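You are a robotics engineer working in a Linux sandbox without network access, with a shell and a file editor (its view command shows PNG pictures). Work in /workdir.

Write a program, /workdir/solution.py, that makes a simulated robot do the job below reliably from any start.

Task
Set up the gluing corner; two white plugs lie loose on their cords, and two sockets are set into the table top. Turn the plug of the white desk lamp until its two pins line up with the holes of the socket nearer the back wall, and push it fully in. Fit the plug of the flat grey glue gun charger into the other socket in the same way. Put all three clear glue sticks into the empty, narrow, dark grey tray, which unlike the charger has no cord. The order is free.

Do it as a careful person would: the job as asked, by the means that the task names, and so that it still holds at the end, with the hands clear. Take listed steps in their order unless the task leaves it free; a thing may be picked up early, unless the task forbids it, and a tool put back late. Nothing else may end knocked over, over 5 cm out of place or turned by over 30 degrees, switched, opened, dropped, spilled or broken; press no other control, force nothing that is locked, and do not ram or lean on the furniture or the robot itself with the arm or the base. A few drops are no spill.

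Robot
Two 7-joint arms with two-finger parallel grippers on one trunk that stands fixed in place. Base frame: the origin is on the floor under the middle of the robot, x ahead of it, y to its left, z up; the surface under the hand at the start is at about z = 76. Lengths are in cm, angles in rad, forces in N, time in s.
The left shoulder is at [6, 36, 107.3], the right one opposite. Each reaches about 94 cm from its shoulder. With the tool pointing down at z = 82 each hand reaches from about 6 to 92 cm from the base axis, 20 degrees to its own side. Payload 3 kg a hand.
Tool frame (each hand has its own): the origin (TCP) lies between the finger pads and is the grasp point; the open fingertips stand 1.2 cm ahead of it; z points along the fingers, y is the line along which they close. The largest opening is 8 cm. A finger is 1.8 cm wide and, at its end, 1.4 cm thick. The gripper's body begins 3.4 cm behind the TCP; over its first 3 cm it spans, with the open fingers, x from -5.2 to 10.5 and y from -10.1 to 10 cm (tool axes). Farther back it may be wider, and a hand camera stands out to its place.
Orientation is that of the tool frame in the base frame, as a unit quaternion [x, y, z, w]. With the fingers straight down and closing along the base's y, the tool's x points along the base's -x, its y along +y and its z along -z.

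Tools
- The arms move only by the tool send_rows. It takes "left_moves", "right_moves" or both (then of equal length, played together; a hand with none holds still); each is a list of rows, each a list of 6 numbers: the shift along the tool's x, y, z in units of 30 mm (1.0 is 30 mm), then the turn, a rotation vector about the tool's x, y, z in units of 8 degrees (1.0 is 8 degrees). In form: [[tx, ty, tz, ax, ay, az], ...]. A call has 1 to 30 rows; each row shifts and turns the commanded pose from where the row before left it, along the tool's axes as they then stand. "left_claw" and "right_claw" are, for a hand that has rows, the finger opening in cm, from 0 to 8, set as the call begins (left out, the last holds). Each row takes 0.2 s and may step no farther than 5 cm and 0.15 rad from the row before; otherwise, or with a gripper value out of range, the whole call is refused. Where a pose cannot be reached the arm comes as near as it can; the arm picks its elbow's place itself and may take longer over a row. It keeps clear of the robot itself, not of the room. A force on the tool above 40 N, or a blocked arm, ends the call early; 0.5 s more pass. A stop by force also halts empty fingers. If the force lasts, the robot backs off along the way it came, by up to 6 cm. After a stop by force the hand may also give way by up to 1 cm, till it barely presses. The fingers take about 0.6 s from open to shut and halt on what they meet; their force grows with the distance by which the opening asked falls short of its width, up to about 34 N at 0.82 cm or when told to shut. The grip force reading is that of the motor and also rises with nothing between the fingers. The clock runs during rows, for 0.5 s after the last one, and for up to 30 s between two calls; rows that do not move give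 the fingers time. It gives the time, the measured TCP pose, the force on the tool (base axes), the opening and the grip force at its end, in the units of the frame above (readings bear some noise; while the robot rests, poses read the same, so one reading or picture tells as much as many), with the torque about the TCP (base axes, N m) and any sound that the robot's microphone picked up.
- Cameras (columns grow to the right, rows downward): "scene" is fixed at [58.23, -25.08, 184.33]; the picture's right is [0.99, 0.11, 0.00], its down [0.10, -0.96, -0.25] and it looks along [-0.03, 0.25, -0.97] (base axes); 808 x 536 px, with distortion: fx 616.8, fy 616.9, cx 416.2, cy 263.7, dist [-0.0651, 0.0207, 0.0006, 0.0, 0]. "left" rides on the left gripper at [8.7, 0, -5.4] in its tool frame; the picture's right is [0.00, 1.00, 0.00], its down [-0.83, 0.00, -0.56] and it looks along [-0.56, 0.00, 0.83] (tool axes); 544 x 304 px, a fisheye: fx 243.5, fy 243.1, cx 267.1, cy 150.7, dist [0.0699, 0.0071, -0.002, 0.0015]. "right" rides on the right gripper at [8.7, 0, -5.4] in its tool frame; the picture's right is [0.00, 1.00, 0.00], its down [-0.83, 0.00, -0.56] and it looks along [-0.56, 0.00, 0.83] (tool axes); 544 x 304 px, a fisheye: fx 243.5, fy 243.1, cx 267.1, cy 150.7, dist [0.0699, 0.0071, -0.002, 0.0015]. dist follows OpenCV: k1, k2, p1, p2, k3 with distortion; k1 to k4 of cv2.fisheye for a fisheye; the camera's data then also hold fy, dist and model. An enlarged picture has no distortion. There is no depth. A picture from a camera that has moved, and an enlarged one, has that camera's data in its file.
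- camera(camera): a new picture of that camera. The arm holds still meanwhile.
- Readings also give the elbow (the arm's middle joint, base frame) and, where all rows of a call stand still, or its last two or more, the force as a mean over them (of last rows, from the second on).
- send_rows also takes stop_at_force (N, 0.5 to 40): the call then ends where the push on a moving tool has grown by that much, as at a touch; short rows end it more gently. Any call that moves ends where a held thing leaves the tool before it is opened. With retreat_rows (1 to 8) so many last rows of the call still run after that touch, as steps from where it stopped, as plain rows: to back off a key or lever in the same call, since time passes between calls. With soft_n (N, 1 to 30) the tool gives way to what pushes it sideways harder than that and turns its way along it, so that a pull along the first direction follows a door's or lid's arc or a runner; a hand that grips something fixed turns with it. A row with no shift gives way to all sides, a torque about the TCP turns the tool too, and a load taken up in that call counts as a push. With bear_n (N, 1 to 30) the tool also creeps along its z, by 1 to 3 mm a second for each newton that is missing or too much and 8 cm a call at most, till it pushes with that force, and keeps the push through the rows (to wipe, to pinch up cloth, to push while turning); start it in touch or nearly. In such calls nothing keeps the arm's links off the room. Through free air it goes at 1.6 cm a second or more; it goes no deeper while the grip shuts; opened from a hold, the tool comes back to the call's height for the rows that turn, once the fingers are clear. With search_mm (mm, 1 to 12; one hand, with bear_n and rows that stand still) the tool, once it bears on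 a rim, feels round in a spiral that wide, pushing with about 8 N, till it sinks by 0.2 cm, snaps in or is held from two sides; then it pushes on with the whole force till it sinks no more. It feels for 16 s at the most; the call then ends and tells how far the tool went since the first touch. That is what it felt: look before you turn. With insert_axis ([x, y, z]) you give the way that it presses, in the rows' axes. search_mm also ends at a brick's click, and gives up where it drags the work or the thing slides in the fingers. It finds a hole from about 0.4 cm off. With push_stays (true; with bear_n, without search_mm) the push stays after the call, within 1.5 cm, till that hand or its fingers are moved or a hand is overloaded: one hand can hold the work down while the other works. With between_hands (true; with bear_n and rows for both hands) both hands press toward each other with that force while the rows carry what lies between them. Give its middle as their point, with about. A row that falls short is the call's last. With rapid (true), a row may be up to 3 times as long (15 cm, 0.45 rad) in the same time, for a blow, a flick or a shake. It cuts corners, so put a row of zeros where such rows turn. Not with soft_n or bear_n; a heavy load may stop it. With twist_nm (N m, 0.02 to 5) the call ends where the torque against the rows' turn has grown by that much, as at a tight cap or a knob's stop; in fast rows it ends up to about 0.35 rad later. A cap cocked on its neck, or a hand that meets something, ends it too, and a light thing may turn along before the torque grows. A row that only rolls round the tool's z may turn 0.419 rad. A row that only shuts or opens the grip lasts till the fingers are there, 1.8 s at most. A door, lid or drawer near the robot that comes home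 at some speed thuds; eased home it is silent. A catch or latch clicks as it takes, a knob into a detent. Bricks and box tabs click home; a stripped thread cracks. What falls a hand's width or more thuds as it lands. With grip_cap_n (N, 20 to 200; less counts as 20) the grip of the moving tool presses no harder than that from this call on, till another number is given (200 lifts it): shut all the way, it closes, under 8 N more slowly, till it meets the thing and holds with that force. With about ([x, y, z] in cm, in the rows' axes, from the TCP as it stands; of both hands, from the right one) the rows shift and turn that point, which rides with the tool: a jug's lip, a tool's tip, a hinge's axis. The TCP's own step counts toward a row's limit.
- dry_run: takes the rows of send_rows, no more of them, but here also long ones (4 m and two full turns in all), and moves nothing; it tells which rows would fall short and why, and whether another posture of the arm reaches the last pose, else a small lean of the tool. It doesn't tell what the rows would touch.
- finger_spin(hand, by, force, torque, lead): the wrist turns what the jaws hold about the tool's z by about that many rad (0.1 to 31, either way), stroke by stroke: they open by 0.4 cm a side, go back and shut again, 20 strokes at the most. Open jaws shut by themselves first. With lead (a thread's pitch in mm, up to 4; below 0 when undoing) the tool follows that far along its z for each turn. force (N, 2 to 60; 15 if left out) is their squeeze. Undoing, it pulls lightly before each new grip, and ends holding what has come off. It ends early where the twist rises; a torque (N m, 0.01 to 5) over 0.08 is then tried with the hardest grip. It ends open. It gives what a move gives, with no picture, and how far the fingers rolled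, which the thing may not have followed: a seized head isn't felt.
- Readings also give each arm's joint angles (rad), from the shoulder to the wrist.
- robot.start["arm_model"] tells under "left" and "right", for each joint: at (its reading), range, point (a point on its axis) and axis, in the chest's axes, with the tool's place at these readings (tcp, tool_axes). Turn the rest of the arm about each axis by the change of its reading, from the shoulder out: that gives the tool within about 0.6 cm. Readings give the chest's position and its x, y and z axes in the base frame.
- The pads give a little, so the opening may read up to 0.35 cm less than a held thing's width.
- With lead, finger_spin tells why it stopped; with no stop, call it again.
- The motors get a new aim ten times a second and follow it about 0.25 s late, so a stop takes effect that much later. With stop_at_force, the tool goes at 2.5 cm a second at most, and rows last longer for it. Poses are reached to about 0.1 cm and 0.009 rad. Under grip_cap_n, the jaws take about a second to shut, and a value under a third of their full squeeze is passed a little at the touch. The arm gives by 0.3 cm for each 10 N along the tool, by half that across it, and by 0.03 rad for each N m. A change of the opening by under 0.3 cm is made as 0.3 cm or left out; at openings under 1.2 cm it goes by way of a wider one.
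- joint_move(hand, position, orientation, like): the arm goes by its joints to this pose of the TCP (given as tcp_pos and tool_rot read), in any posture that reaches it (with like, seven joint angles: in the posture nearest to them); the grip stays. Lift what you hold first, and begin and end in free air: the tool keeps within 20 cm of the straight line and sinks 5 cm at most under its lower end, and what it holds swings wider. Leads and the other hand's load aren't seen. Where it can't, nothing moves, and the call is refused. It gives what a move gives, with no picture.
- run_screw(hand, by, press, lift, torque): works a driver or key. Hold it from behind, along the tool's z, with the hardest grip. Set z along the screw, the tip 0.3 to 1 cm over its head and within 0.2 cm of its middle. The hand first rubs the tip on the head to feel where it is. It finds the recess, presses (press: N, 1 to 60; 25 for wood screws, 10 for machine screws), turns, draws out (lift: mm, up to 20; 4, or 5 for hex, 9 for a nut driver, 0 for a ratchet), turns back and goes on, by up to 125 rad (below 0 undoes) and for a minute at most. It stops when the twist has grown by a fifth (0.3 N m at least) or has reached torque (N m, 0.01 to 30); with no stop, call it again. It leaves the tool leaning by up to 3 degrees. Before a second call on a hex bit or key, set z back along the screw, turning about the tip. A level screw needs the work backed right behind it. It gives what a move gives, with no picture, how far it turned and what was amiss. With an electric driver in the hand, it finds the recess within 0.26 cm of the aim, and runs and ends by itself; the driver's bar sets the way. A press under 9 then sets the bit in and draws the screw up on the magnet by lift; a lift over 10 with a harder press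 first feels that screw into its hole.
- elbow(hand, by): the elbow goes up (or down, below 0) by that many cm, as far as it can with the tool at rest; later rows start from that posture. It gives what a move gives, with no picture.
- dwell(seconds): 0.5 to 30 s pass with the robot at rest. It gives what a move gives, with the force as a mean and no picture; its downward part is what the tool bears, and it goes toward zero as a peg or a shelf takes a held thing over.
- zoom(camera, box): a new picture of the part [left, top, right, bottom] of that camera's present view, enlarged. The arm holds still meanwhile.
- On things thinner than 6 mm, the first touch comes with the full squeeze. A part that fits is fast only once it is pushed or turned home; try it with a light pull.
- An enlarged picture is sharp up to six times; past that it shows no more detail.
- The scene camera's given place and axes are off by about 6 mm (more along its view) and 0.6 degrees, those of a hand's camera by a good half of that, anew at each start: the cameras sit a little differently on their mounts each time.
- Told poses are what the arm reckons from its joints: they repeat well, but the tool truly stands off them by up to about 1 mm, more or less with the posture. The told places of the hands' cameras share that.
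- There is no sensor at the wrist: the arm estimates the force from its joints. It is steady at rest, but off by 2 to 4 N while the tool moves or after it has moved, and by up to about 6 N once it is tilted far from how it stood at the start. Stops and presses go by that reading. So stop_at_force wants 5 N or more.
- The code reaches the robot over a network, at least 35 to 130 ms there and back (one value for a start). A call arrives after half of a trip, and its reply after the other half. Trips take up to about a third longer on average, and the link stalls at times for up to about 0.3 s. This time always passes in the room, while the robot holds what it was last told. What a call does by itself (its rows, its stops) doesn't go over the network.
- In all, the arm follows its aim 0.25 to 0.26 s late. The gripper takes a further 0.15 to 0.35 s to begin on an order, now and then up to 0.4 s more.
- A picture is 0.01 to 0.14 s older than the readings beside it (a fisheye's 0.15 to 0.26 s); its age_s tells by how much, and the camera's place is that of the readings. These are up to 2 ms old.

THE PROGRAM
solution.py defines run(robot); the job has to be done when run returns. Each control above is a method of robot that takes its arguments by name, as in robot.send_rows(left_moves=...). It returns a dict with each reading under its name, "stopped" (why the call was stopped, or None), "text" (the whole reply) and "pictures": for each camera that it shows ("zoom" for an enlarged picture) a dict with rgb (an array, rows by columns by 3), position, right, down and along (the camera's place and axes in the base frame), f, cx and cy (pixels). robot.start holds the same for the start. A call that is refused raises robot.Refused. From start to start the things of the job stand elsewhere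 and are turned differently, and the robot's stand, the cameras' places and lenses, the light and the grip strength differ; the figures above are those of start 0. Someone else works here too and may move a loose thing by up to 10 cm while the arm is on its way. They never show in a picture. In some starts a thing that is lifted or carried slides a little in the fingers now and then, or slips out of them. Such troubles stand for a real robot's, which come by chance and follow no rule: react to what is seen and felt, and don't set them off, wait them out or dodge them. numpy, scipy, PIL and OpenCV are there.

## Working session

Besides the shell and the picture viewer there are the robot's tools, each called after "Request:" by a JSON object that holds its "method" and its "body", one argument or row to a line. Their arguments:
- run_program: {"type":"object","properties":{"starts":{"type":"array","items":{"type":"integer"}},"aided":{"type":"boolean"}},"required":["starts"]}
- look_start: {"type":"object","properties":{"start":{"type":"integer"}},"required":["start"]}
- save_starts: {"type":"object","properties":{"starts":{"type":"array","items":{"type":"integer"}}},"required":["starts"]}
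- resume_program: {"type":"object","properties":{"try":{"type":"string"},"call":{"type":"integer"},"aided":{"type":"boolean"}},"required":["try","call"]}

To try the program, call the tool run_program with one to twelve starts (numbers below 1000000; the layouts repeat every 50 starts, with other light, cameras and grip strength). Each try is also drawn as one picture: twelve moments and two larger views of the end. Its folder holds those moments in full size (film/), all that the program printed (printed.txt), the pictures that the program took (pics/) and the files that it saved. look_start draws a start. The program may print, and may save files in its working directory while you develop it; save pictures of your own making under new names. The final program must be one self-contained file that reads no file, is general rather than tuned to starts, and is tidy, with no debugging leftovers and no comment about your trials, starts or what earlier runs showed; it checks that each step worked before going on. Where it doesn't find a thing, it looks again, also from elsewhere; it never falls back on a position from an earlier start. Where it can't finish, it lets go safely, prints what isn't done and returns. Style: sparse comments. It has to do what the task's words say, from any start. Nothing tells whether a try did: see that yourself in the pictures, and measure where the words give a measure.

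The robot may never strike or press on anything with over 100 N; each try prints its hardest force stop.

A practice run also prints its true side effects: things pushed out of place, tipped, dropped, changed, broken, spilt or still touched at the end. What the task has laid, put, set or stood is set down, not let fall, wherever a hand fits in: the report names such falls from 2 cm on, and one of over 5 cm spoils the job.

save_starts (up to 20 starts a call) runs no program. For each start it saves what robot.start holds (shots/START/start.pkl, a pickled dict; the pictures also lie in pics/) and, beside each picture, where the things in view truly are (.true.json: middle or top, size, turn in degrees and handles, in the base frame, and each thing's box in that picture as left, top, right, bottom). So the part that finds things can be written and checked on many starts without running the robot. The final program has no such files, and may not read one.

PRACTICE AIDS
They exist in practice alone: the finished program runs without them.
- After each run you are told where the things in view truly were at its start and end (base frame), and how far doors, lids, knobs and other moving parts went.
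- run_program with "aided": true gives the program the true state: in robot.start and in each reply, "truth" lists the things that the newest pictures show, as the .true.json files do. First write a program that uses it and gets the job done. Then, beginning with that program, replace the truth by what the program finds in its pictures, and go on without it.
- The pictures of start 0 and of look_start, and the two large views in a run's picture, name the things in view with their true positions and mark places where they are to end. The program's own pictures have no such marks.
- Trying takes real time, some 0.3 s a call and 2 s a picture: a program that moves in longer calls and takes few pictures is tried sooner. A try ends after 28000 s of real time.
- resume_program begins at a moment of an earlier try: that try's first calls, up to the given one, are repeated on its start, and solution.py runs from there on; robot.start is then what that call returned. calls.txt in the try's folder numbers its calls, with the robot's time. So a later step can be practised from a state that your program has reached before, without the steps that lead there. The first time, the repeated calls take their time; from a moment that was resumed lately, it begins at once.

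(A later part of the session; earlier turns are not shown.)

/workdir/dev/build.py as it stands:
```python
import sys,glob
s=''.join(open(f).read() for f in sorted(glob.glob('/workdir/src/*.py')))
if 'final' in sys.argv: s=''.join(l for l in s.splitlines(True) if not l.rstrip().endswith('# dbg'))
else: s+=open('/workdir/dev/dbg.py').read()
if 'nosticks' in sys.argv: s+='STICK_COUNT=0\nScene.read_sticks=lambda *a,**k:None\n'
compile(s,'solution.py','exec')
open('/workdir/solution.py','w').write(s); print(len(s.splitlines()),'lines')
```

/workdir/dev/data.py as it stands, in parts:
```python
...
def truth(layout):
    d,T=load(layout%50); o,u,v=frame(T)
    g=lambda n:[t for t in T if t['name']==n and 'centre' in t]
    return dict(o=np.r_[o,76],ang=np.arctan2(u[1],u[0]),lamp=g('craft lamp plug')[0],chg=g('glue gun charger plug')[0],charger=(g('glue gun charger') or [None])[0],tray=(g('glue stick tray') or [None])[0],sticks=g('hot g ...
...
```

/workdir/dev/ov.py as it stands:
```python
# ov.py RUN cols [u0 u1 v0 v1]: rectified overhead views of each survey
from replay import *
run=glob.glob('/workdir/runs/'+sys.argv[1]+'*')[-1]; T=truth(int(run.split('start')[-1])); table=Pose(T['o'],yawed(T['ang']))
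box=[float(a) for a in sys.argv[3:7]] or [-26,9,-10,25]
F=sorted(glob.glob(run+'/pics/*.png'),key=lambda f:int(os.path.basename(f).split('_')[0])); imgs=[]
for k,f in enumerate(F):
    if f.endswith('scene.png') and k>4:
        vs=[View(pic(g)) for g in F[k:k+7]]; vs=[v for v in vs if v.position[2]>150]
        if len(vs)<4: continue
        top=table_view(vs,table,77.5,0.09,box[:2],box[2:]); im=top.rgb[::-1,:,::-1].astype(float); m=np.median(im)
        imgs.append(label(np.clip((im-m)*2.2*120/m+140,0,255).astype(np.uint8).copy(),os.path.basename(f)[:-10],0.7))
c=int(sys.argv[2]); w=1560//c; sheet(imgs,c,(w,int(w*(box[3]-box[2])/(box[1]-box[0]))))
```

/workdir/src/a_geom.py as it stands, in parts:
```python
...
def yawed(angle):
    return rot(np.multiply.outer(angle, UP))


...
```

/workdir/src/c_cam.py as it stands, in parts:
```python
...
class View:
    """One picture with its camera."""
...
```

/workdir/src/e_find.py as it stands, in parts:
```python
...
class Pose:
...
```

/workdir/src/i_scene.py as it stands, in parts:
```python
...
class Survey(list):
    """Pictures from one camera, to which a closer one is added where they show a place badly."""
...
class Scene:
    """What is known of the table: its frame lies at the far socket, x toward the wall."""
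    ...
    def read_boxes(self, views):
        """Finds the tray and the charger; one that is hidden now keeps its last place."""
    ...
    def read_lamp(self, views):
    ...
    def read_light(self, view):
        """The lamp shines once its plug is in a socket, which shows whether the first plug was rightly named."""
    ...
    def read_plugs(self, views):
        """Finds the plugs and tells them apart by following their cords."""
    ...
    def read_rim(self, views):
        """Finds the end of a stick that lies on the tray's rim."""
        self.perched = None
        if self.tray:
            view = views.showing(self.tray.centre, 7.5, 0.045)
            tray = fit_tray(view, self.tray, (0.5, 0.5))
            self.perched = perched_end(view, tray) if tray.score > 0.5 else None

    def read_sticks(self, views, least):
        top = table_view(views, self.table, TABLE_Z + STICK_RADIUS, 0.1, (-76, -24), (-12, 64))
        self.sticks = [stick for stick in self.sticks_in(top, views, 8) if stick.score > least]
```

View /tmp/a620.png

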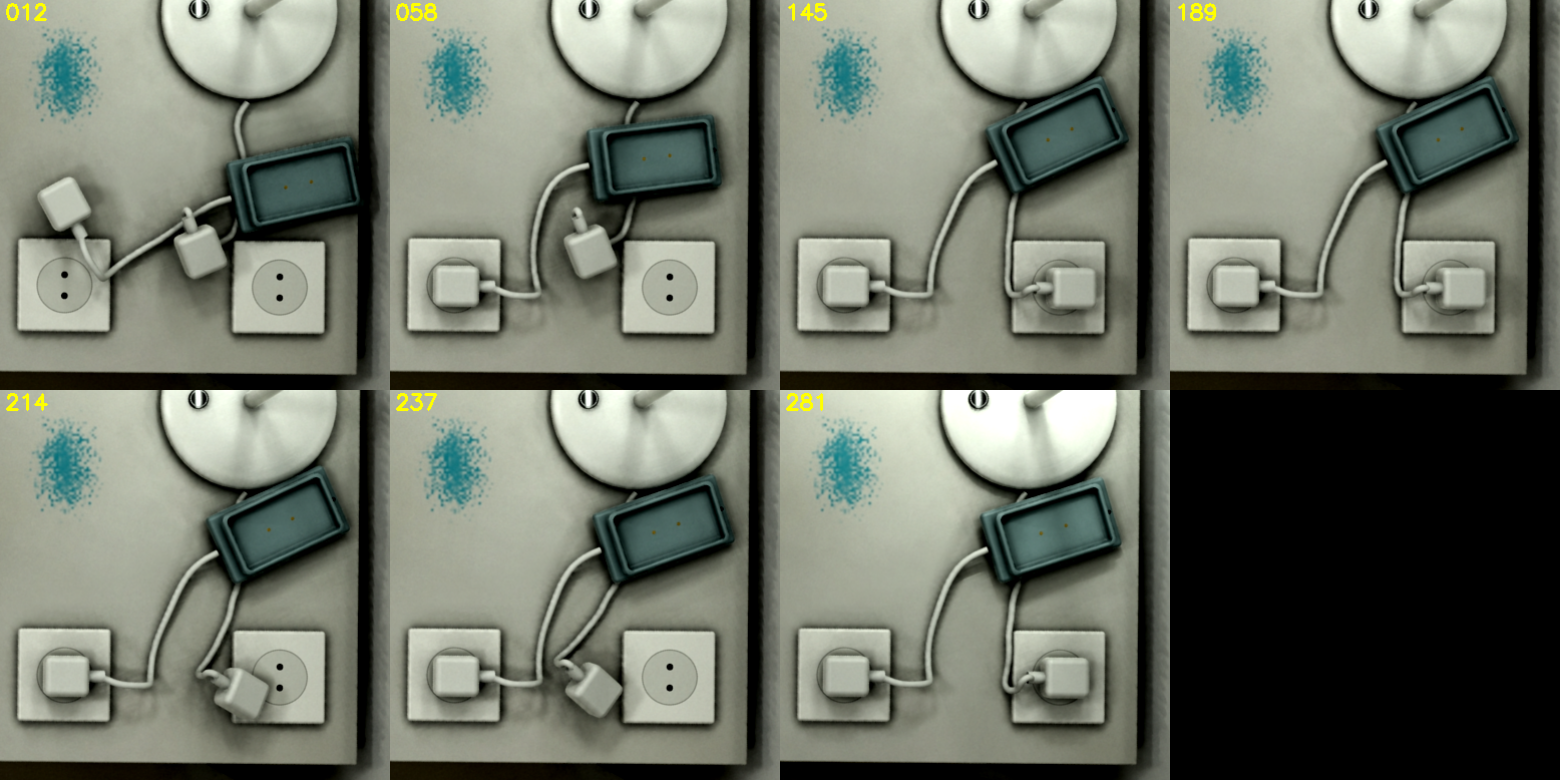

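```bash
cd /workdir/dev && python3 ov.py 075_start655 4; cd ..; grep -E "ending|plan right|seat|pivot|STEP" runs/075_start655/log.txt | cut -c1-150; grep -E "ending|plan right|seat|pivot|STEP" runs/060_start620/log.txt | cut -c1-150 | sed -n 8,24p
```

```text
[16 10s] STEP charger
[16 10s] ending 105 22.84 5.93 [-22.55 9.96] [2.00 0.00 0.00]
[16 10s] ending -255 107.05 16.75 [-35.50 27.71] [-1.00 0.00 0.00]
[16 10s] plan right 0.90 grasp [0.00 0.00 0.70] -10.00 skew 0.00 goal [-19.50 -0.00 1.20] turn 104.99
[18 32s] plan right 0.43 grasp [0.00 0.00 0.70] 0.00 skew 0.00 goal [-19.50 -0.00 1.20] turn 103.35
[24 41s] seat tilt 0.00 via [-22.55 9.96] [2.00 0.00 0.00]
[52 83s] STEP lamp
[52 83s] ending -165 10.56 10.56 [-4.25 1.97] [-0.86 6.00 6.00]
[52 83s] ending 195 38.88 38.88 [-4.25 1.97] [1.02 6.00 6.00]
[52 83s] ending 15 9.80 9.80 [-4.25 1.97] [0.08 6.00 6.00]
[52 83s] plan right 13.62 grasp [-0.00 -1.10 0.42] 0.00 skew -11.00 goal [-6.39 -0.00 1.99] turn 15.43
[54 106s] plan right 13.33 grasp [-0.00 -1.10 0.42] 0.00 skew -11.00 goal [-6.39 -0.00 1.99] turn 15.08
[60 115s] pivot tilt 28.65 via [nan nan] [0.08 6.00 6.00]
[64 123s] pivoted [-18.01 -3.87 9.04] [-0.37 -0.01 0.36] lean [26.61 33.68] rel [-4.28 -49.98 3.53]
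[67 125s] seat tilt 0.00 via [nan nan] [0.00 0.00 0.00]
[115 181s] STEP lamp
[115 181s] ending -179 8.89 8.89 [-0.38 0.02] [-0.94 5.78 6.00]
[115 181s] ending 1 37.27 37.27 [-0.38 0.02] [0.00 5.78 6.00]
[115 181s] plan right 39.97 grasp [-0.00 -1.50 0.32] 45.00 skew 0.00 goal [0.00 0.00 1.20] turn 0.93
[117 228s] plan right 32.72 grasp [0.54 -2.03 0.50] 42.00 skew 0.00 goal [-11.98 0.61 2.20] turn -90.00
[134 255s] STEP lamp
[134 255s] ending -121 8.04 8.04 [-5.49 1.13] [-0.64 6.00 6.00]
[134 255s] ending 59 39.65 39.65 [-5.49 1.13] [0.31 6.00 6.00]
[134 255s] plan right 31.40 grasp [0.54 0.84 0.40] 52.00 skew 0.00 goal [-11.15 -0.73 1.90] turn -60.00
[136 279s] plan right 22.26 grasp [0.54 0.84 0.40] 52.00 skew 0.00 goal [-10.98 2.13 1.89] turn -60.00
[153 304s] STEP lamp
[153 304s] ending -62 6.87 6.87 [-5.75 1.28] [0.00 0.00 0.00]
[153 304s] plan right 21.23 grasp [0.00 1.50 0.32] -30.00 skew -11.00 goal [-0.26 -0.00 1.19] turn -62.48
[155 326s] plan right 11.88 grasp [0.00 1.10 0.42] 45.00 skew -22.00 goal [0.00 0.00 1.20] turn -53.32
[157 334s] plan right 10.11 grasp [0.00 1.10 0.42] 39.00 skew -11.00 goal [-0.26 -0.00 1.19] turn -52.21
[163 344s] pivot tilt 0.00 via [nan nan] [0.00 0.00 0.00]
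[167 353s] pivoted [-20.30 0.59 5.79] [-0.45 0.02 0.34] lean [33.00 33.68] rel [-3.03 -15.72 6.41]
[170 355s] seat tilt 0.00 via [nan nan] [0.00 0.00 0.00]
[222 410s] STEP lamp
[222 410s] ending -1 25.00 25.00 [-0.02 -0.01] [0.00 0.00 0.00]
[222 410s] ending 179 31.18 31.18 [-0.02 -0.01] [0.00 0.00 0.00]
[222 410s] plan right 10.25 grasp [0.00 1.50 0.32] 45.00 skew 0.00 goal [0.00 0.00 1.20] turn -0.60
[224 452s] plan right 9.83 grasp [0.00 1.10 0.42] 45.00 skew 0.00 goal [0.00 0.00 1.20] turn 0.17
[230 461s] seat tilt 0.00 via [nan nan] [0.00 0.00 0.00]
[40 56s] ending 58 19.19 9.05 [-29.00 16.45] [0.00 0.00]
[40 56s] ending -302 123.88 28.91 [-35.50 27.71] [0.00 0.00]
[40 56s] ending 238 16.02 14.60 [-30.76 6.50] [1.00 0.00]
[40 56s] plan right 0.67 grasp [0.00 0.00 0.70] 0.00 skew 0.00 goal [-19.50 0.00 1.20] turn 57.93
[42 83s] plan right 0.25 grasp [0.00 0.00 0.70] 0.00 skew 0.00 goal [-19.50 0.00 1.20] turn 57.79
[48 93s] seat tilt 0.00 via [-29.00 16.45] [0.00 0.00]
[78 128s] STEP lamp
[78 128s] ending 67 26.86 26.86 [-3.83 1.60] [0.00 0.00]
[78 128s] plan right 6.50 grasp [-0.00 -0.60 0.55] 45.00 skew 11.00 goal [0.00 0.00 1.20] turn 66.81
[80 152s] plan right 6.15 grasp [-0.00 -0.60 0.55] 45.00 skew 11.00 goal [0.00 0.00 1.20] turn 66.62
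[86 160s] seat tilt 0.00 via [nan nan] [0.00 0.00]
[148 237s] STEP lamp
[148 237s] ending -179 13.89 13.89 [0.03 -0.05] [0.00 0.00]
[148 237s] ending 181 38.92 38.92 [0.03 -0.05] [0.00 0.00]
[148 237s] plan right 48.75 grasp [-0.00 -1.00 0.40] 42.00 skew 0.00 goal [-8.94 0.13 2.20] turn -30.00
[150 285s] plan right 41.39 grasp [0.54 -0.84 0.40] 42.00 skew 0.00 goal [-9.00 0.24 2.20] turn -90.00
[152 290s] plan right 42.25 grasp [0.54 -0.84 0.40] 42.00 skew 0.00 goal [-11.94 0.14 2.20] turn -90.00
```

View /workdir/dev/a.png

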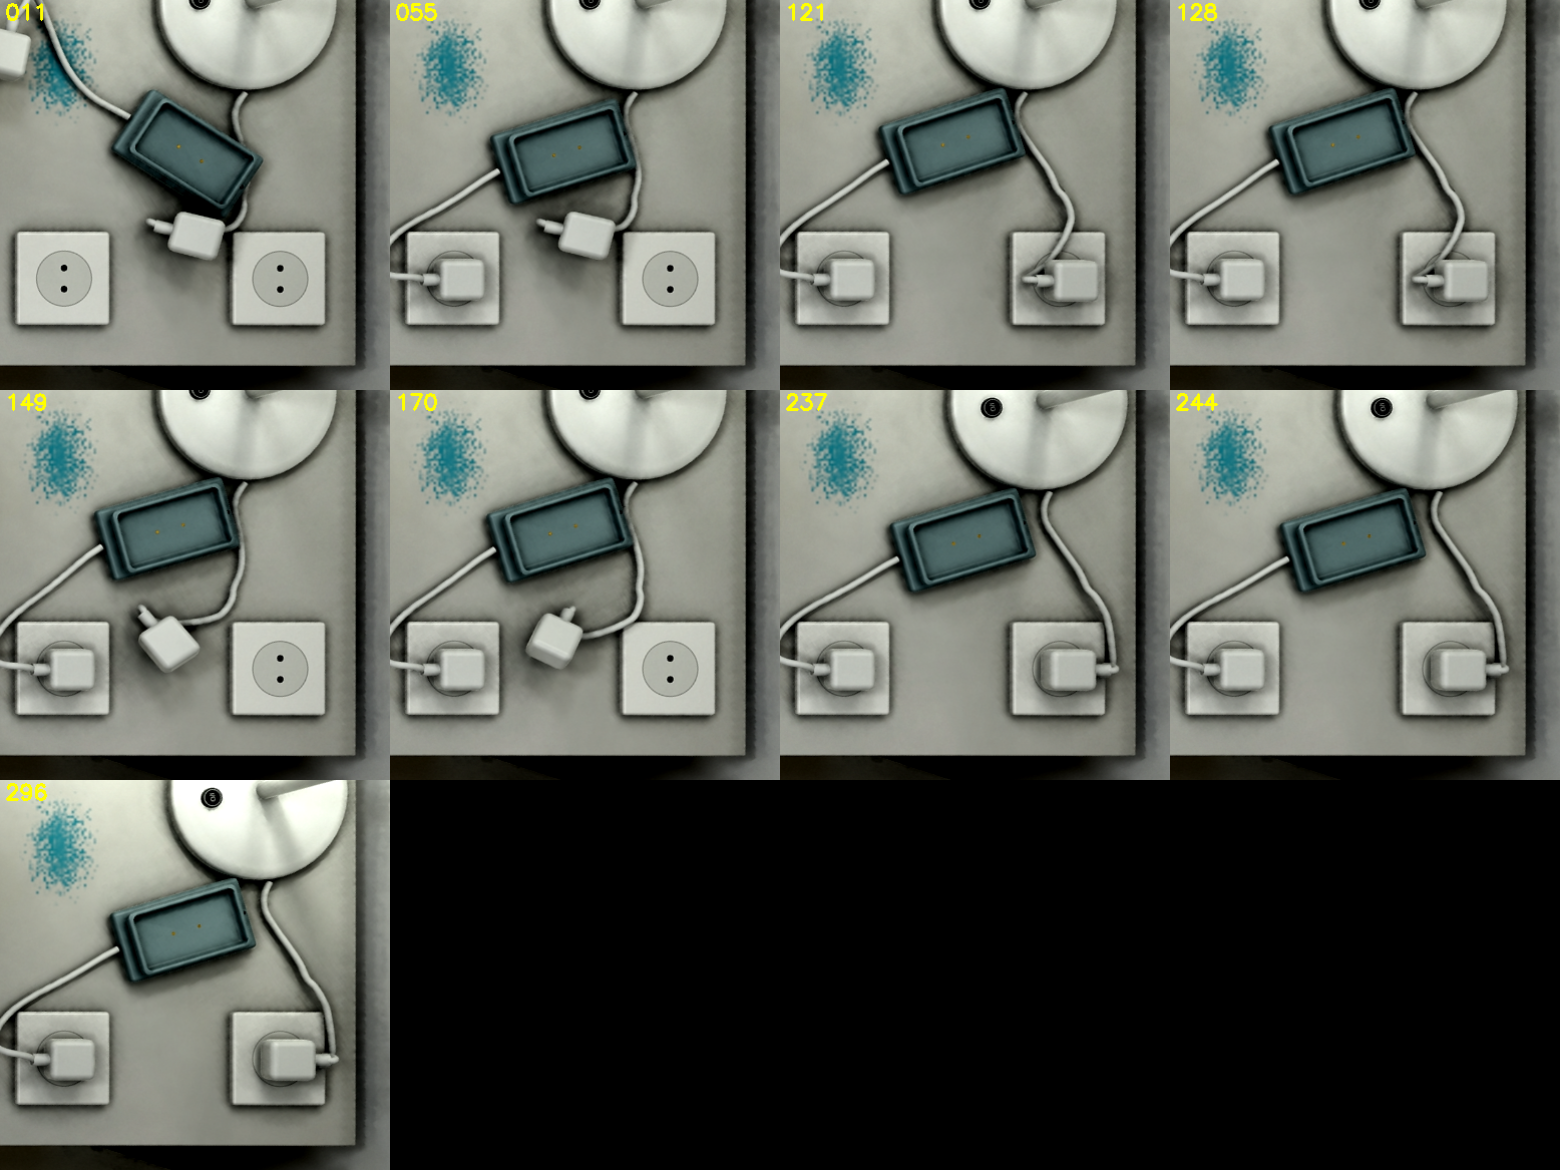

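```bash
cd /workdir && python3 dev/build.py final && awk 'length>120' solution.py | head -3; grep -nE "note\(|dump\(|check\(|DEBUG|open\(|pickle" solution.py | head; cp solution.py dev/solution_final_088.py
```

```text
2733 lines
```

Request:
{"method": "run_program", "body": {
  "starts": [724,725]
}}

```text
start 724: the program ran to its end; ended at 292 s after 160 calls; force stops 0; side effects: none; picture: runs/088_start724/film.png
truly, at the start (base frame, cm): glue gun charger plug middle [64.5, -22.2, 78.1], turned 12.0 degrees; socket middle [68.1, -34.0, 75.8], turned -130.0 degrees; craft lamp plug middle [80.7, -17.7, 78.1], turned -81.0 degrees; socket middle [83.1, -46.5, 75.8], turned -130.0 degrees; hot glue stick middle [57.6, 30.9, 76.3], turned 121.0 degrees; glue stick tray top [64.8, 21.3, 76.2], turned 68.0 degrees; hot glue stick middle [37.2, -1.4, 76.3], turned 164.0 degrees; hot glue stick middle [66.1, 11.1, 76.3], turned 49.0 degrees; glue stick tray middle [64.8, 21.3, 76.9], turned 68.0 degrees; glue gun charger cord middle [65.2, -24.3, 77.5]; spray paint button middle [67.3, -63.2, 104.4], slid to -0.0 (shut 0.0, open 0.2); silver spray paint middle [67.3, -63.2, 95.8], turned -130.0 degrees; polishing cloth middle [43.2, -60.4, 88.3], its own corners [[41.7, -42.2, 88.3], [25.5, -61.1, 88.3], [44.5, -77.7, 88.3], [60.7, -58.8, 88.4]], 100% lying open; glue gun charger middle [69.5, -11.9, 77.0], turned -130.0 degrees; craft lamp cord middle [82.8, -25.6, 78.0]; spray bottle trigger middle [59.9, -70.6, 110.5], turned to -0.0 degrees (shut 0.0, open 20.0)
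truly, at the end (base frame, cm): glue gun charger plug middle [68.1, -34.1, 77.2], turned -129.0 degrees; socket middle [68.1, -34.0, 75.8], turned -130.0 degrees; craft lamp plug middle [83.1, -46.5, 77.2], turned 51.0 degrees; socket middle [83.1, -46.5, 75.8], turned -130.0 degrees; hot glue stick middle [64.9, 21.1, 76.6], turned 66.0 degrees; glue stick tray top [64.8, 21.3, 76.2], turned 67.0 degrees; hot glue stick middle [63.5, 21.8, 76.6], turned -113.0 degrees; hot glue stick middle [62.7, 22.1, 76.6], turned 67.0 degrees; polishing cloth middle [43.2, -60.4, 88.3], its own corners [[41.7, -42.2, 88.3], [25.5, -61.1, 88.3], [44.5, -77.7, 88.3], [60.7, -58.8, 88.4]], 100% lying open; spray bottle trigger middle [59.9, -70.6, 110.5], turned to -0.0 degrees (shut 0.0, open 20.0); spray paint button middle [67.3, -63.2, 104.4], slid to -0.0 (shut 0.0, open 0.2); spray bottle middle [57.6, -73.4, 101.5], turned -130.0 degrees; silver spray paint middle [67.3, -63.2, 95.8], turned -130.0 degrees; acrylic ice crystal middle [45.9, -87.8, 104.5], turned -165.0 degrees; thread spool middle [46.0, -87.8, 98.6], turned 30.0 degrees; second left findings cabinet drawer middle [48.2, -89.6, 105.5], slid to 0.0 (shut 0.0, open 12.5)
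truly, parts that move: spray paint button slides from 0 (shut) to 2 (open) mm: -0 at the start, -0 to -0 on the way, -0 at the end; spray bottle trigger turns from 0 (shut) to 20 (open) degrees: -0 at the start, -0 to -0 on the way, -0 at the end; second left findings cabinet drawer slides from 0 (shut) to 125 (open) mm: 0 at the start, 0 to 0 on the way, 0 at the end; top craft chest drawer slides from 0 (shut) to 343 (open) mm: 0 at the start, 0 to 0 on the way, 0 at the end; top left findings cabinet drawer slides from 0 (shut) to 125 (open) mm: 0 at the start, 0 to 0 on the way, 0 at the end; lamp key slides from 0 (shut) to 2 (open) mm: -0 at the start, -0 to -0 on the way, -0 at the end; lamp arm turns from -60 (shut) to 60 (open) degrees: -60 at the start, -60 to -60 on the way, -60 at the end

start 725: the program ran to its end; ended at 336 s after 159 calls; force stops 1, the hardest at 40 N; side effects: none; picture: runs/088_start725/film.png
truly, at the start (base frame, cm): glue gun charger plug middle [68.3, -11.9, 78.1], turned -104.0 degrees; socket middle [73.1, -29.3, 75.8], turned -92.0 degrees; craft lamp plug middle [88.2, -18.5, 78.1], turned -127.0 degrees; socket middle [92.6, -30.1, 75.8], turned -92.0 degrees; hot glue stick middle [26.0, 19.7, 76.3], turned -77.0 degrees; glue stick tray top [39.8, -6.6, 76.2], turned -163.0 degrees; hot glue stick middle [26.2, -13.9, 76.3], turned 70.0 degrees; hot glue stick middle [25.5, -2.8, 76.3], turned 17.0 degrees; silicone glue mat middle [58.5, 13.9, 76.1], turned -90.0 degrees; lamp arm middle [85.8, 16.8, 117.2], turned to -60.0 degrees (shut -60.0, open 60.0); glue gun charger cord middle [63.9, -16.0, 78.3]; glue stick tray middle [39.8, -6.6, 76.9], turned -163.0 degrees; glue gun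 charger middle [60.8, -10.8, 77.0], turned -92.0 degrees; glue gun switch middle [38.8, 39.7, 89.1], slid to 0.0 (shut 0.0, open 0.7); glue gun trigger middle [38.8, 37.7, 83.6], slid to -0.0 (shut 0.0, open 0.8); cordless glue gun middle [38.7, 35.9, 82.4], turned -92.0 degrees
truly, at the end (base frame, cm): glue gun charger plug middle [73.1, -29.3, 77.2], turned -92.0 degrees; socket middle [73.1, -29.3, 75.8], turned -92.0 degrees; craft lamp plug middle [92.6, -30.1, 77.2], turned -92.0 degrees; socket middle [92.6, -30.1, 75.8], turned -92.0 degrees; hot glue stick middle [39.1, -4.6, 76.6], turned -162.0 degrees; glue stick tray top [39.8, -6.8, 76.2], turned -162.0 degrees; hot glue stick middle [39.3, -5.5, 76.6], turned 20.0 degrees; hot glue stick middle [40.1, -7.6, 76.6], turned 19.0 degrees; glue gun switch middle [38.8, 39.7, 89.1], slid to 0.0 (shut 0.0, open 0.7); glue gun trigger middle [38.8, 37.7, 83.6], slid to -0.0 (shut 0.0, open 0.8); cordless glue gun middle [38.7, 35.9, 82.4], turned -92.0 degrees; jewelled butterfly candle holder middle [61.1, 48.5, 77.8], turned 152.0 degrees; four-stone rhinestone strip middle [56.6, 56.4, 76.1], turned 103.0 degrees; large rhinestone sheet middle [60.1, 58.3, 76.0], turned -75.0 degrees; polishing cloth middle [69.3, -65.4, 88.3], its own corners [[57.0, -51.8, 88.3], [55.6, -76.7, 88.3], [80.8, -78.4, 88.3], [82.2, -53.5, 88.4]], 100% lying open; tweezers middle [56.7, 66.3, 76.5], turned 5.0 degrees
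truly, parts that move: lamp arm turns from -60 (shut) to 60 (open) degrees: -60 at the start, -60 to -60 on the way, -60 at the end; glue gun switch slides from 0 (shut) to 7 (open) mm: 0 at the start, 0 to 0 on the way, 0 at the end; glue gun trigger slides from 0 (shut) to 8 (open) mm: -0 at the start, -0 to -0 on the way, -0 at the end; spray paint button slides from 0 (shut) to 2 (open) mm: -0 at the start, -0 to -0 on the way, -0 at the end; lamp key slides from 0 (shut) to 2 (open) mm: -0 at the start, -0 to -0 on the way, -0 at the end; tweezers leg turns from 0 (shut) to 4 (open) degrees: -0 at the start, -0 to -0 on the way, -0 at the end
Setback (sticks): the arm met something on its way
```

```bash
cd /workdir && head -70 runs/088_start725/calls.txt | cut -c1-220; ls runs/088_start725/pics/*.png | xargs -n1 basename | head -60 | tr '\n' ' '
```

```text
1 0.1 s camera
2 1.6 s zoom
3 4.5 s send_rows
4 4.6 s zoom
5 5.0 s zoom
6 5.4 s zoom
7 5.8 s camera
8 8.5 s send_rows
9 11.6 s send_rows
10 11.7 s camera
11 11.9 s zoom
12 12.0 s zoom
13 12.1 s zoom
14 12.2 s zoom
15 15.8 s zoom
16 41.7 s send_rows
17 41.8 s zoom
18 44.4 s send_rows
19 46.2 s send_rows
20 47.4 s send_rows
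21 50.3 s send_rows
22 50.4 s zoom
23 51.5 s send_rows
24 51.6 s zoom
25 52.6 s send_rows
26 52.7 s zoom
27 53.6 s send_rows
28 55.2 s send_rows
29 56.4 s send_rows
30 57.4 s send_rows
31 58.9 s send_rows
32 63.9 s send_rows
33 68.1 s send_rows
34 68.2 s zoom
35 68.6 s zoom
36 71.5 s send_rows
37 73.4 s send_rows
38 74.8 s send_rows
39 80.2 s send_rows
40 80.3 s zoom
41 81.5 s send_rows
42 81.6 s zoom
43 82.6 s send_rows
44 82.7 s zoom
45 83.6 s send_rows
46 85.2 s send_rows
47 86.9 s send_rows
48 87.9 s send_rows
49 89.8 s send_rows
50 97.0 s send_rows
51 101.0 s send_rows
52 101.1 s zoom
53 103.4 s send_rows
54 105.2 s send_rows
55 106.5 s send_rows
56 110.4 s send_rows
57 110.5 s zoom
58 111.5 s send_rows
59 111.6 s zoom
60 112.6 s send_rows
61 112.7 s zoom
62 113.7 s send_rows
63 115.3 s send_rows
64 116.5 s send_rows
65 117.5 s send_rows
66 119.4 s send_rows
67 123.7 s send_rows
68 123.8 s camera
69 124.0 s zoom
70 124.1 s zoom
000_left.png 000_right.png 000_scene.png 001_scene.png 002_zoom.png 004_zoom.png 005_zoom.png 006_zoom.png 008_right.png 012_scene.png 013_zoom.png 014_zoom.png 015_zoom.png 016_zoom.png 017_zoom.png 020_zoom.png 026_zoom.png 028_zoom.png 031_zoom.png 041_zoom.png 042_zoom.png 049_zoom.png 051_zoom.png 053_zoom.png 063_zoom.png 070_zoom.png 072_zoom.png 074_zoom.png 083_scene.png 084_zoom.png 085_zoom.png 086_zoom.png 087_zoom.png 088_zoom.png 089_zoom.png 093_scene.png 094_zoom.png 095_zoom.png 096_zoom.png 097_zoom.png 098_zoom.png 099_zoom.png 101_zoom.png 105_zoom.png 109_zoom.png 112_zoom.png 115_zoom.png 116_zoom.png 118_zoom.png 130_zoom.png 135_scene.png 136_zoom.png 137_zoom.png 138_zoom.png 139_zoom.png 140_zoom.png 141_zoom.png 143_zoom.png 145_zoom.png 150_zoom.png xargs: basename: terminated by signal 13
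```

View /workdir/runs/088_start725/film.png

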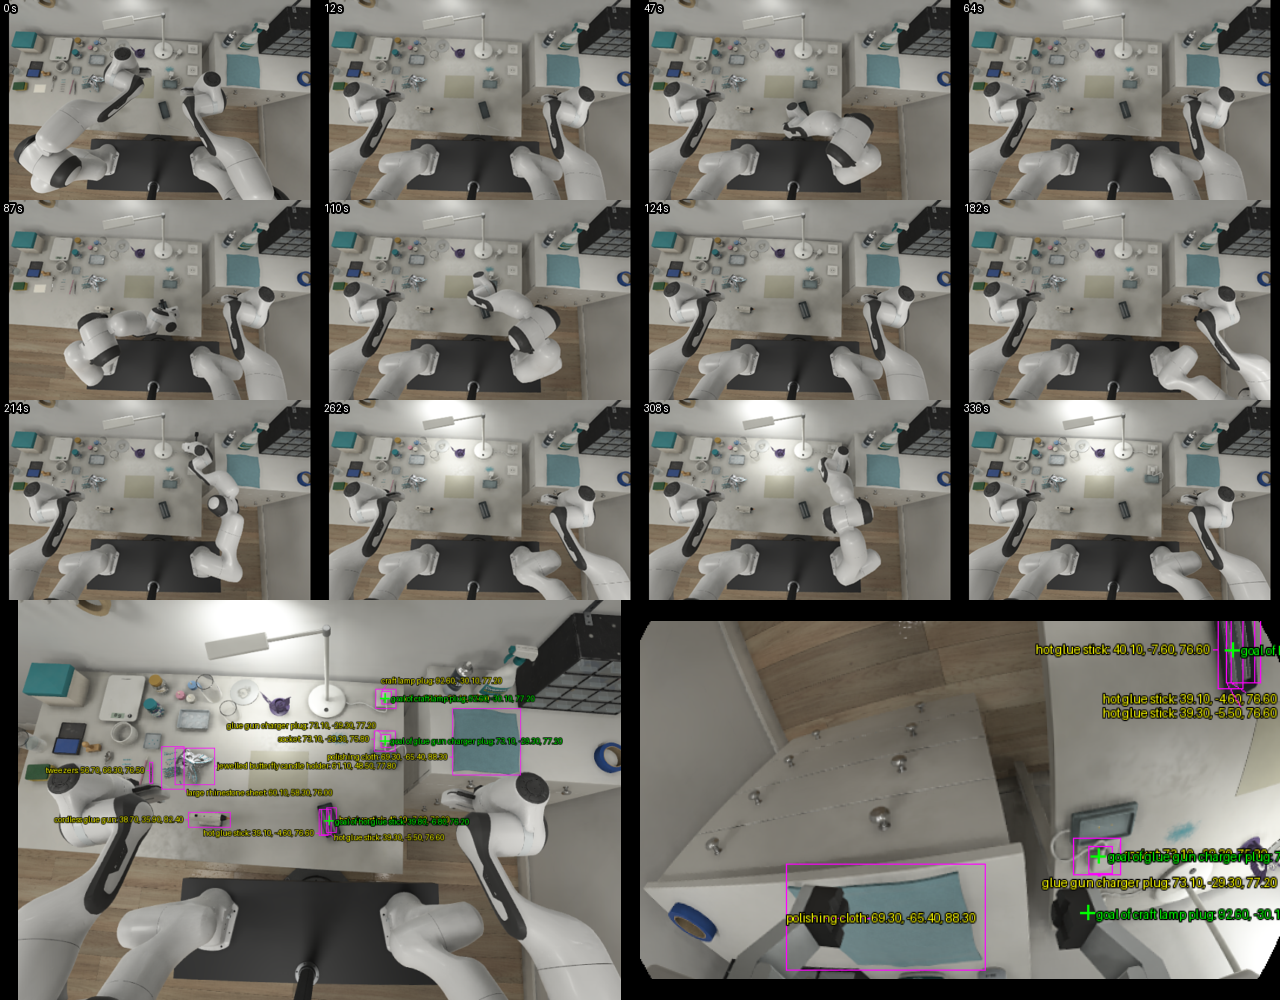

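```bash
cd /workdir && sed -n 68,90p runs/088_start725/calls.txt; cat dev/replay.py | head -60; cat dev/t_end.py | head -30; sed -n '/def blocks/,/def vacant/p' src/i_scene.py
```

```text
68 123.8 s camera
69 124.0 s zoom
70 124.1 s zoom
71 124.2 s zoom
72 124.3 s zoom
73 127.6 s zoom
74 148.8 s zoom
75 153.3 s send_rows
76 155.9 s send_rows
77 156.1 s camera
78 156.2 s zoom
79 156.4 s zoom
80 156.5 s zoom
81 156.7 s zoom
82 159.9 s zoom
83 181.6 s zoom
84 181.8 s zoom
85 191.8 s send_rows
86 193.2 s send_rows
87 193.3 s zoom
88 197.5 s send_rows
89 199.3 s send_rows
90 201.0 s send_rows
import sys,time,pickle,types; sys.path.insert(0,'/workdir/dev')
from data import *
exec(src())
def note(*a): pass
check=dump=note_call=note
np.set_printoptions(precision=2,suppress=True,linewidth=170)
def records(pattern,kinds):
    for run in sorted(glob.glob(f'/workdir/runs/{pattern}')):
        if not os.path.exists(run+'/dump.pkl'): continue
        if not os.path.exists(run+'/keys.json'):
            json.dump({int(cv2.imread(f)[::7,::11].astype(int).sum()):f for f in glob.glob(run+'/pics/*.png')},open(run+'/keys.json','w'))
        keys=json.load(open(run+'/keys.json'))
        def make(x):
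            t,v=x
            if t=='view':
                o=View.__new__(View); vars(o).update(v); o.cache={}; o.file=keys[str(v['key'])]; o.rgb=cv2.imread(o.file)[...,::-1].copy(); return o
            if t=='pose': return Pose(*v)
            if t=='scene':
                o=Scene(make(v['table'])); vars(o).update({k:make(w) for k,w in v.items()}); return o
            if t=='dict': return {k:make(w) for k,w in v.items()}
            if t=='list': return [make(w) for w in v]
            return v
        with open(run+'/dump.pkl','rb') as f:
            while True:
                try: kind,n,tr,things=pickle.load(f)
                except EOFError: break
                if kind in kinds:
                    try: r=types.SimpleNamespace(**make(things))
                    except (KeyError,TypeError): break
                    r.kind,r.n,r.truth,r.run=kind,n,tr or [],os.path.basename(run); r.start=int(run.split('start')[-1]); yield r
def nearest(r,name,p):
    T=[t for t in r.truth if t['name'].endswith(name) and 'centre' in t and t.get('size')]
    return min(T,key=lambda t:norm(np.array(t['centre'])-p)) if T else None
def draw_plug(view,pose,img=None,colour=(0,0,255)):
    img=view.rgb[...,::-1].copy() if img is None else img
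    pts,w=FINE_PLUG.outline(pose.local(view.position)[None])[:2]
    for p in view.project(pose.world(pts[0][w[0]>0])): cv2.circle(img,(int(round(p[0])),int(round(p[1]))),1,colour,-1)
    return img
def sheet(imgs,cols,size=(400,400),out='/workdir/dev/a.png'):
    imgs=[cv2.resize(i,size,interpolation=cv2.INTER_AREA) for i in imgs]; imgs+=[imgs[0]*0]*(-len(imgs)%cols)
    cv2.imwrite(out,np.vstack([np.hstack(imgs[i:i+cols]) for i in range(0,len(imgs),cols)]))
def label(img,text,s=0.8): cv2.putText(img,str(text),(5,int(28*s)),0,s,(0,255,255),2); return img
from replay import *
class FR:
    def __init__(s,d): s.start=d
def setup(i):
    T=truth(i); J=Job(FR(T['start'])); table=Pose(T['o']+[0,0,.9],yawed(T['ang'])); S=J.scene=Scene(table)
    V=Survey(None,[View(T['start']['pictures']['scene'])])
    P=[Pose(np.r_[T[k]['centre'][:2],79.05],yawed(np.radians(T[k]['yaw'])),0.9) for k in ('lamp','chg')]
    S.plugs=dict(zip(PLUGS,P)); S.plugs_in=lambda v:P
    S.read_lamp(V)
    if 'lamp' not in S.devices and i!=48: S.devices['lamp']=Pose(table.world([-3,25,-.9]),table.frame@yawed(np.pi))
    if T['charger']:
        c=Pose(T['charger']['centre'],yawed(np.radians(T['charger']['yaw']))); S.devices['charger']=c
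    else: S.read_boxes(V)
    if T['tray']: S.tray=Pose(T['tray']['centre'],yawed(np.radians(T['tray']['yaw'])))
    S.read_plugs(V)
    for n,p in zip(PLUGS,P):
        if S.plugs.get(n) is not p: S.plugs[n]=p; S.cords[n]=np.zeros((0,3))
    return J,S,V
def one(i):
    J,S,V=setup(i); top=table_view(V,S.table,77.5,0.15,(-60,10),(-18,32))
    im=np.clip((top.rgb/np.median(top.rgb)-0.3)*220,0,255).astype(np.uint8)[...,::-1].copy()
    P=lambda pts:np.rint(top.pixels(pts)).astype(np.int32); out=[]
    for n,col in zip(PLUGS,((0,0,255),(255,0,0))):
        t=time.time(); En=S.endings(n,J.rig.arms[0].chain.shoulder); C,tr,c=Scene.endings.__globals__['DEBUG']; tr=np.stack(tr,1); c=np.array(c); w,k=np.unravel_index(c.argmin(),c.shape)
        j=C.joints(tr[:,w,k]); cv2.polylines(im,[P(j[-1])],False,col,2); cv2.polylines(im,[P(j[0])],False,(0,200,255),1)
        if n=='charger':
            cv2.polylines(im,[P(j[:,-1])],False,(0,160,0),2); f=Pose(j[-1,-1],yawed(tr[-1,w,k,-1]))
            cv2.polylines(im,[P(f.world(CHARGER_HALF*[[1,1,0],[1,-1,0],[-1,-1,0],[-1,1,0]]))],True,col,1)
        if k: cv2.polylines(im,[P(j[:,0])],False,(255,0,255),1)
        out.append('%s %.1f: '%(n[0],c.min())+' '.join('%d%s=%.0f'%(np.degrees(e.turn),'' if np.isnan(e.via[0]) else 'v%d'%e.via[2],e.cost) for e in sorted(En,key=lambda e:e.cost)[:4]))
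    def blocks(self, *without):
        table = self.table
        blocks = [Block(table, (8.5, -100, -5), (30, 100, 100)),
                  Block(table, (-37, -100, -50), (10, -14.5, 12)),
                  Block(table, (-9, -50, 0), (9, -19, 40)),
                  Block(table, (-16, 37, -1), (8, 75, 13)),
                  Block(table, (-59.4, 59, -1), (-53.7, 72, 12.2)),
                  Block(table, (-58.4, 55.6, 6.5), (-54.7, 60, 12.2), 1.5)]
        blocks += [Block(socket, (-4.2, -4.2, -1), (4.2, 4.2, 0)) for socket in self.sockets.values()]
        blocks += [Block(Pose(bump, np.eye(3)), (-0.3, -0.3, -6), (0.3, 0.3, 0.3)) for bump in self.bumps]
        if "lamp" in self.devices:
            lamp = self.devices["lamp"]
            blocks += [Block(lamp, (-8, -8, 0), (8, 8, 3.0), 8), Block(lamp, (-1.6, -1.6, 0), (1.6, 1.6, 42), 1.6),
                       Block(lamp, (-3, -32, 33), (12, 3, 45))]
        if "charger" in self.devices and "charger" not in without:
            blocks.append(Block(self.devices["charger"], -CHARGER_HALF, CHARGER_HALF + [0, 0, 0.3]))
        if self.tray and "tray" not in without:
            blocks.append(Block(self.tray, -TRAY_HALF, TRAY_HALF))
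        return blocks + [Block(plug, (-1.8, -2.8, -3), PLUG_HALF, 0.5) for name, plug in self.plugs.items()
                         if name + " plug" not in without]

    def floor(self, points):
        """The height of what a plug would stand on at these places."""
        plates = np.min([flat_gap(socket, PLATE_HALF, points) for socket in self.sockets.values()], 0)
        return np.where(plates < 0, PLATE_Z, TABLE_Z)

    def doubt(self, thing):
        """How often a closer look has shown nothing at this thing's place."""
        return sum(norm((thing.centre - place)[:2]) < 2.5 for place in self.mirages)

    def vacant(self, blocks, point, radius):
```

```bash
cd /workdir && cat > solution.py <<'E'
def run(robot):
    print(robot.start["text"])
    for c in ("scene","right","left"): robot.camera(camera=c)
E
cat > dev/t23.py <<'E'
from t_end import *
run='/workdir/runs/088_start725'
T=truth(25); table=Pose(T['o']+[0,0,.9],yawed(T['ang']))
for a,b in ((83,89),(93,99)):
    S=Scene(table)
    V=Survey(None,[View(pic(f)) for f in sorted(glob.glob(run+'/pics/*.png')) if a<=int(os.path.basename(f)[:3])<=b])
    S.read_lamp(V); S.read_light(V[0]); S.read_boxes(V); S.read_plugs(V); S.read_sticks(V,0); S.read_rim(V)
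    print([(s.centre,round(np.degrees(s.yaw)),s.score) for s in S.sticks],S.perched,S.tray.centre)
E
cd dev && OMP_NUM_THREADS=1 python3 t23.py
```

```text
[(array([ 20.  , -29.72,  76.35]), 88, np.float32(0.98364943)), (array([22.9 , 33.51, 76.35]), 88, np.float32(0.6148896))] None [40.2  -6.68 77.  ]
[(array([22.88, 33.61, 76.35]), 86, np.float32(0.70594954)), (array([ 41.05, -10.67,  76.35]), 18, 0.5), (array([38.91, -3.04, 76.35]), 18, np.float32(0.45114228))] None [40.17 -6.66 77.  ]
```

Request:
{"method": "resume_program", "body": {
  "try": "088_start725",
  "call": 75
}}

```text
start 725: the program ran to its end; ended at 154 s after 3 calls; force stops 0; side effects: none; picture: runs/089_start725/film.png
truly, at the start (base frame, cm): glue gun charger plug middle [68.3, -11.9, 78.1], turned -104.0 degrees; socket middle [73.1, -29.3, 75.8], turned -92.0 degrees; craft lamp plug middle [88.2, -18.5, 78.1], turned -127.0 degrees; socket middle [92.6, -30.1, 75.8], turned -92.0 degrees; hot glue stick middle [26.0, 19.7, 76.3], turned -77.0 degrees; glue stick tray top [39.8, -6.6, 76.2], turned -163.0 degrees; hot glue stick middle [26.2, -13.9, 76.3], turned 70.0 degrees; hot glue stick middle [25.5, -2.8, 76.3], turned 17.0 degrees; silicone glue mat middle [58.5, 13.9, 76.1], turned -90.0 degrees; lamp arm middle [85.8, 16.8, 117.2], turned to -60.0 degrees (shut -60.0, open 60.0); glue gun charger cord middle [63.9, -16.0, 78.3]; glue stick tray middle [39.8, -6.6, 76.9], turned -163.0 degrees; glue gun charger middle [60.8, -10.8, 77.0], turned -92.0 degrees; glue gun switch middle [38.8, 39.7, 89.1], slid to 0.0 (shut 0.0, open 0.7); glue gun trigger middle [38.8, 37.7, 83.6], slid to -0.0 (shut 0.0, open 0.8); cordless glue gun middle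 [38.7, 35.9, 82.4], turned -92.0 degrees
truly, at the end (base frame, cm): glue gun charger plug middle [68.3, -11.9, 78.1], turned -104.0 degrees; socket middle [73.1, -29.3, 75.8], turned -92.0 degrees; craft lamp plug middle [88.2, -18.5, 78.1], turned -127.0 degrees; socket middle [92.6, -30.1, 75.8], turned -92.0 degrees; hot glue stick middle [39.1, -4.6, 76.6], turned -162.0 degrees; glue stick tray top [39.8, -6.8, 76.2], turned -162.0 degrees; hot glue stick middle [39.3, -5.5, 76.6], turned 20.0 degrees; hot glue stick middle [40.1, -7.6, 76.6], turned 19.0 degrees; glue gun switch middle [38.8, 39.7, 89.1], slid to 0.0 (shut 0.0, open 0.7); cordless glue gun middle [38.7, 35.9, 82.4], turned -92.0 degrees; jewelled butterfly candle holder middle [61.1, 48.5, 77.8], turned 152.0 degrees; large rhinestone sheet middle [60.1, 58.3, 76.0], turned -75.0 degrees; tweezers middle [56.7, 66.3, 76.5], turned 5.0 degrees; glue stick tray middle [39.8, -6.8, 76.9], turned -162.0 degrees; tweezers leg middle [56.0, 66.8, 76.4], turned to -0.0 degrees (shut 0.0, open 4.0); wax gem picker middle [58.1, 69.8, 76.3], turned -6.0 degrees
truly, parts that move: lamp arm turns from -60 (shut) to 60 (open) degrees: -60 at the start, -60 to -60 on the way, -60 at the end; glue gun switch slides from 0 (shut) to 7 (open) mm: 0 at the start, 0 to 0 on the way, 0 at the end; glue gun trigger slides from 0 (shut) to 8 (open) mm: -0 at the start, -0 to -0 on the way, -0 at the end; spray paint button slides from 0 (shut) to 2 (open) mm: -0 at the start, -0 to -0 on the way, -0 at the end; lamp key slides from 0 (shut) to 2 (open) mm: -0 at the start, -0 to -0 on the way, -0 at the end; tweezers leg turns from 0 (shut) to 4 (open) degrees: -0 at the start, -0 to -0 on the way, -0 at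 the end
clock: 153.3
left_tcp_pos: [39.93, 47.88, 106.15]
left_tool_rot: [-0.13, 0.992, 0.001, 0.001]
left_ft_force: [0.7, 0.7, 1.0]
left_wrist_torque: [0.0, 0.09, -0.01]
left_finger_gap: 7.97
left_gripper_force: 0.2
left_joint angles: [-0.084, -0.599, -0.237, 2.656, -0.152, 1.073, 0.052]
left_elbow: [-5.3, 36.98, 137.9]
right_tcp_pos: [27.82, -36.34, 98.24]
right_tool_rot: [-0.388, 0.895, -0.198, -0.095]
right_ft_force: [0.6, 1.0, -0.1]
right_wrist_torque: [-0.29, 0.22, 0.06]
right_finger_gap: 5.8
right_gripper_force: 0.0
right_joint angles: [1.009, -1.211, -0.703, 3.03, -0.925, 1.669, 0.138]
right_elbow: [-4.11, -62.01, 124.31]
right hand out of reach, approached as far as the arm can: row 10 (row 10: the arm would meet the robot's body; short by 0.7 cm and 0.052 rad)
right joints allow a turn about the tool's z of: [0.0, -0.524]
chest position: [-0.01, 0.01, 107.27]
chest axes: [[1.0, 0.0, 0.0001], [0.0, 1.0, -0.0002], [-0.0001, 0.0002, 1.0]]
```

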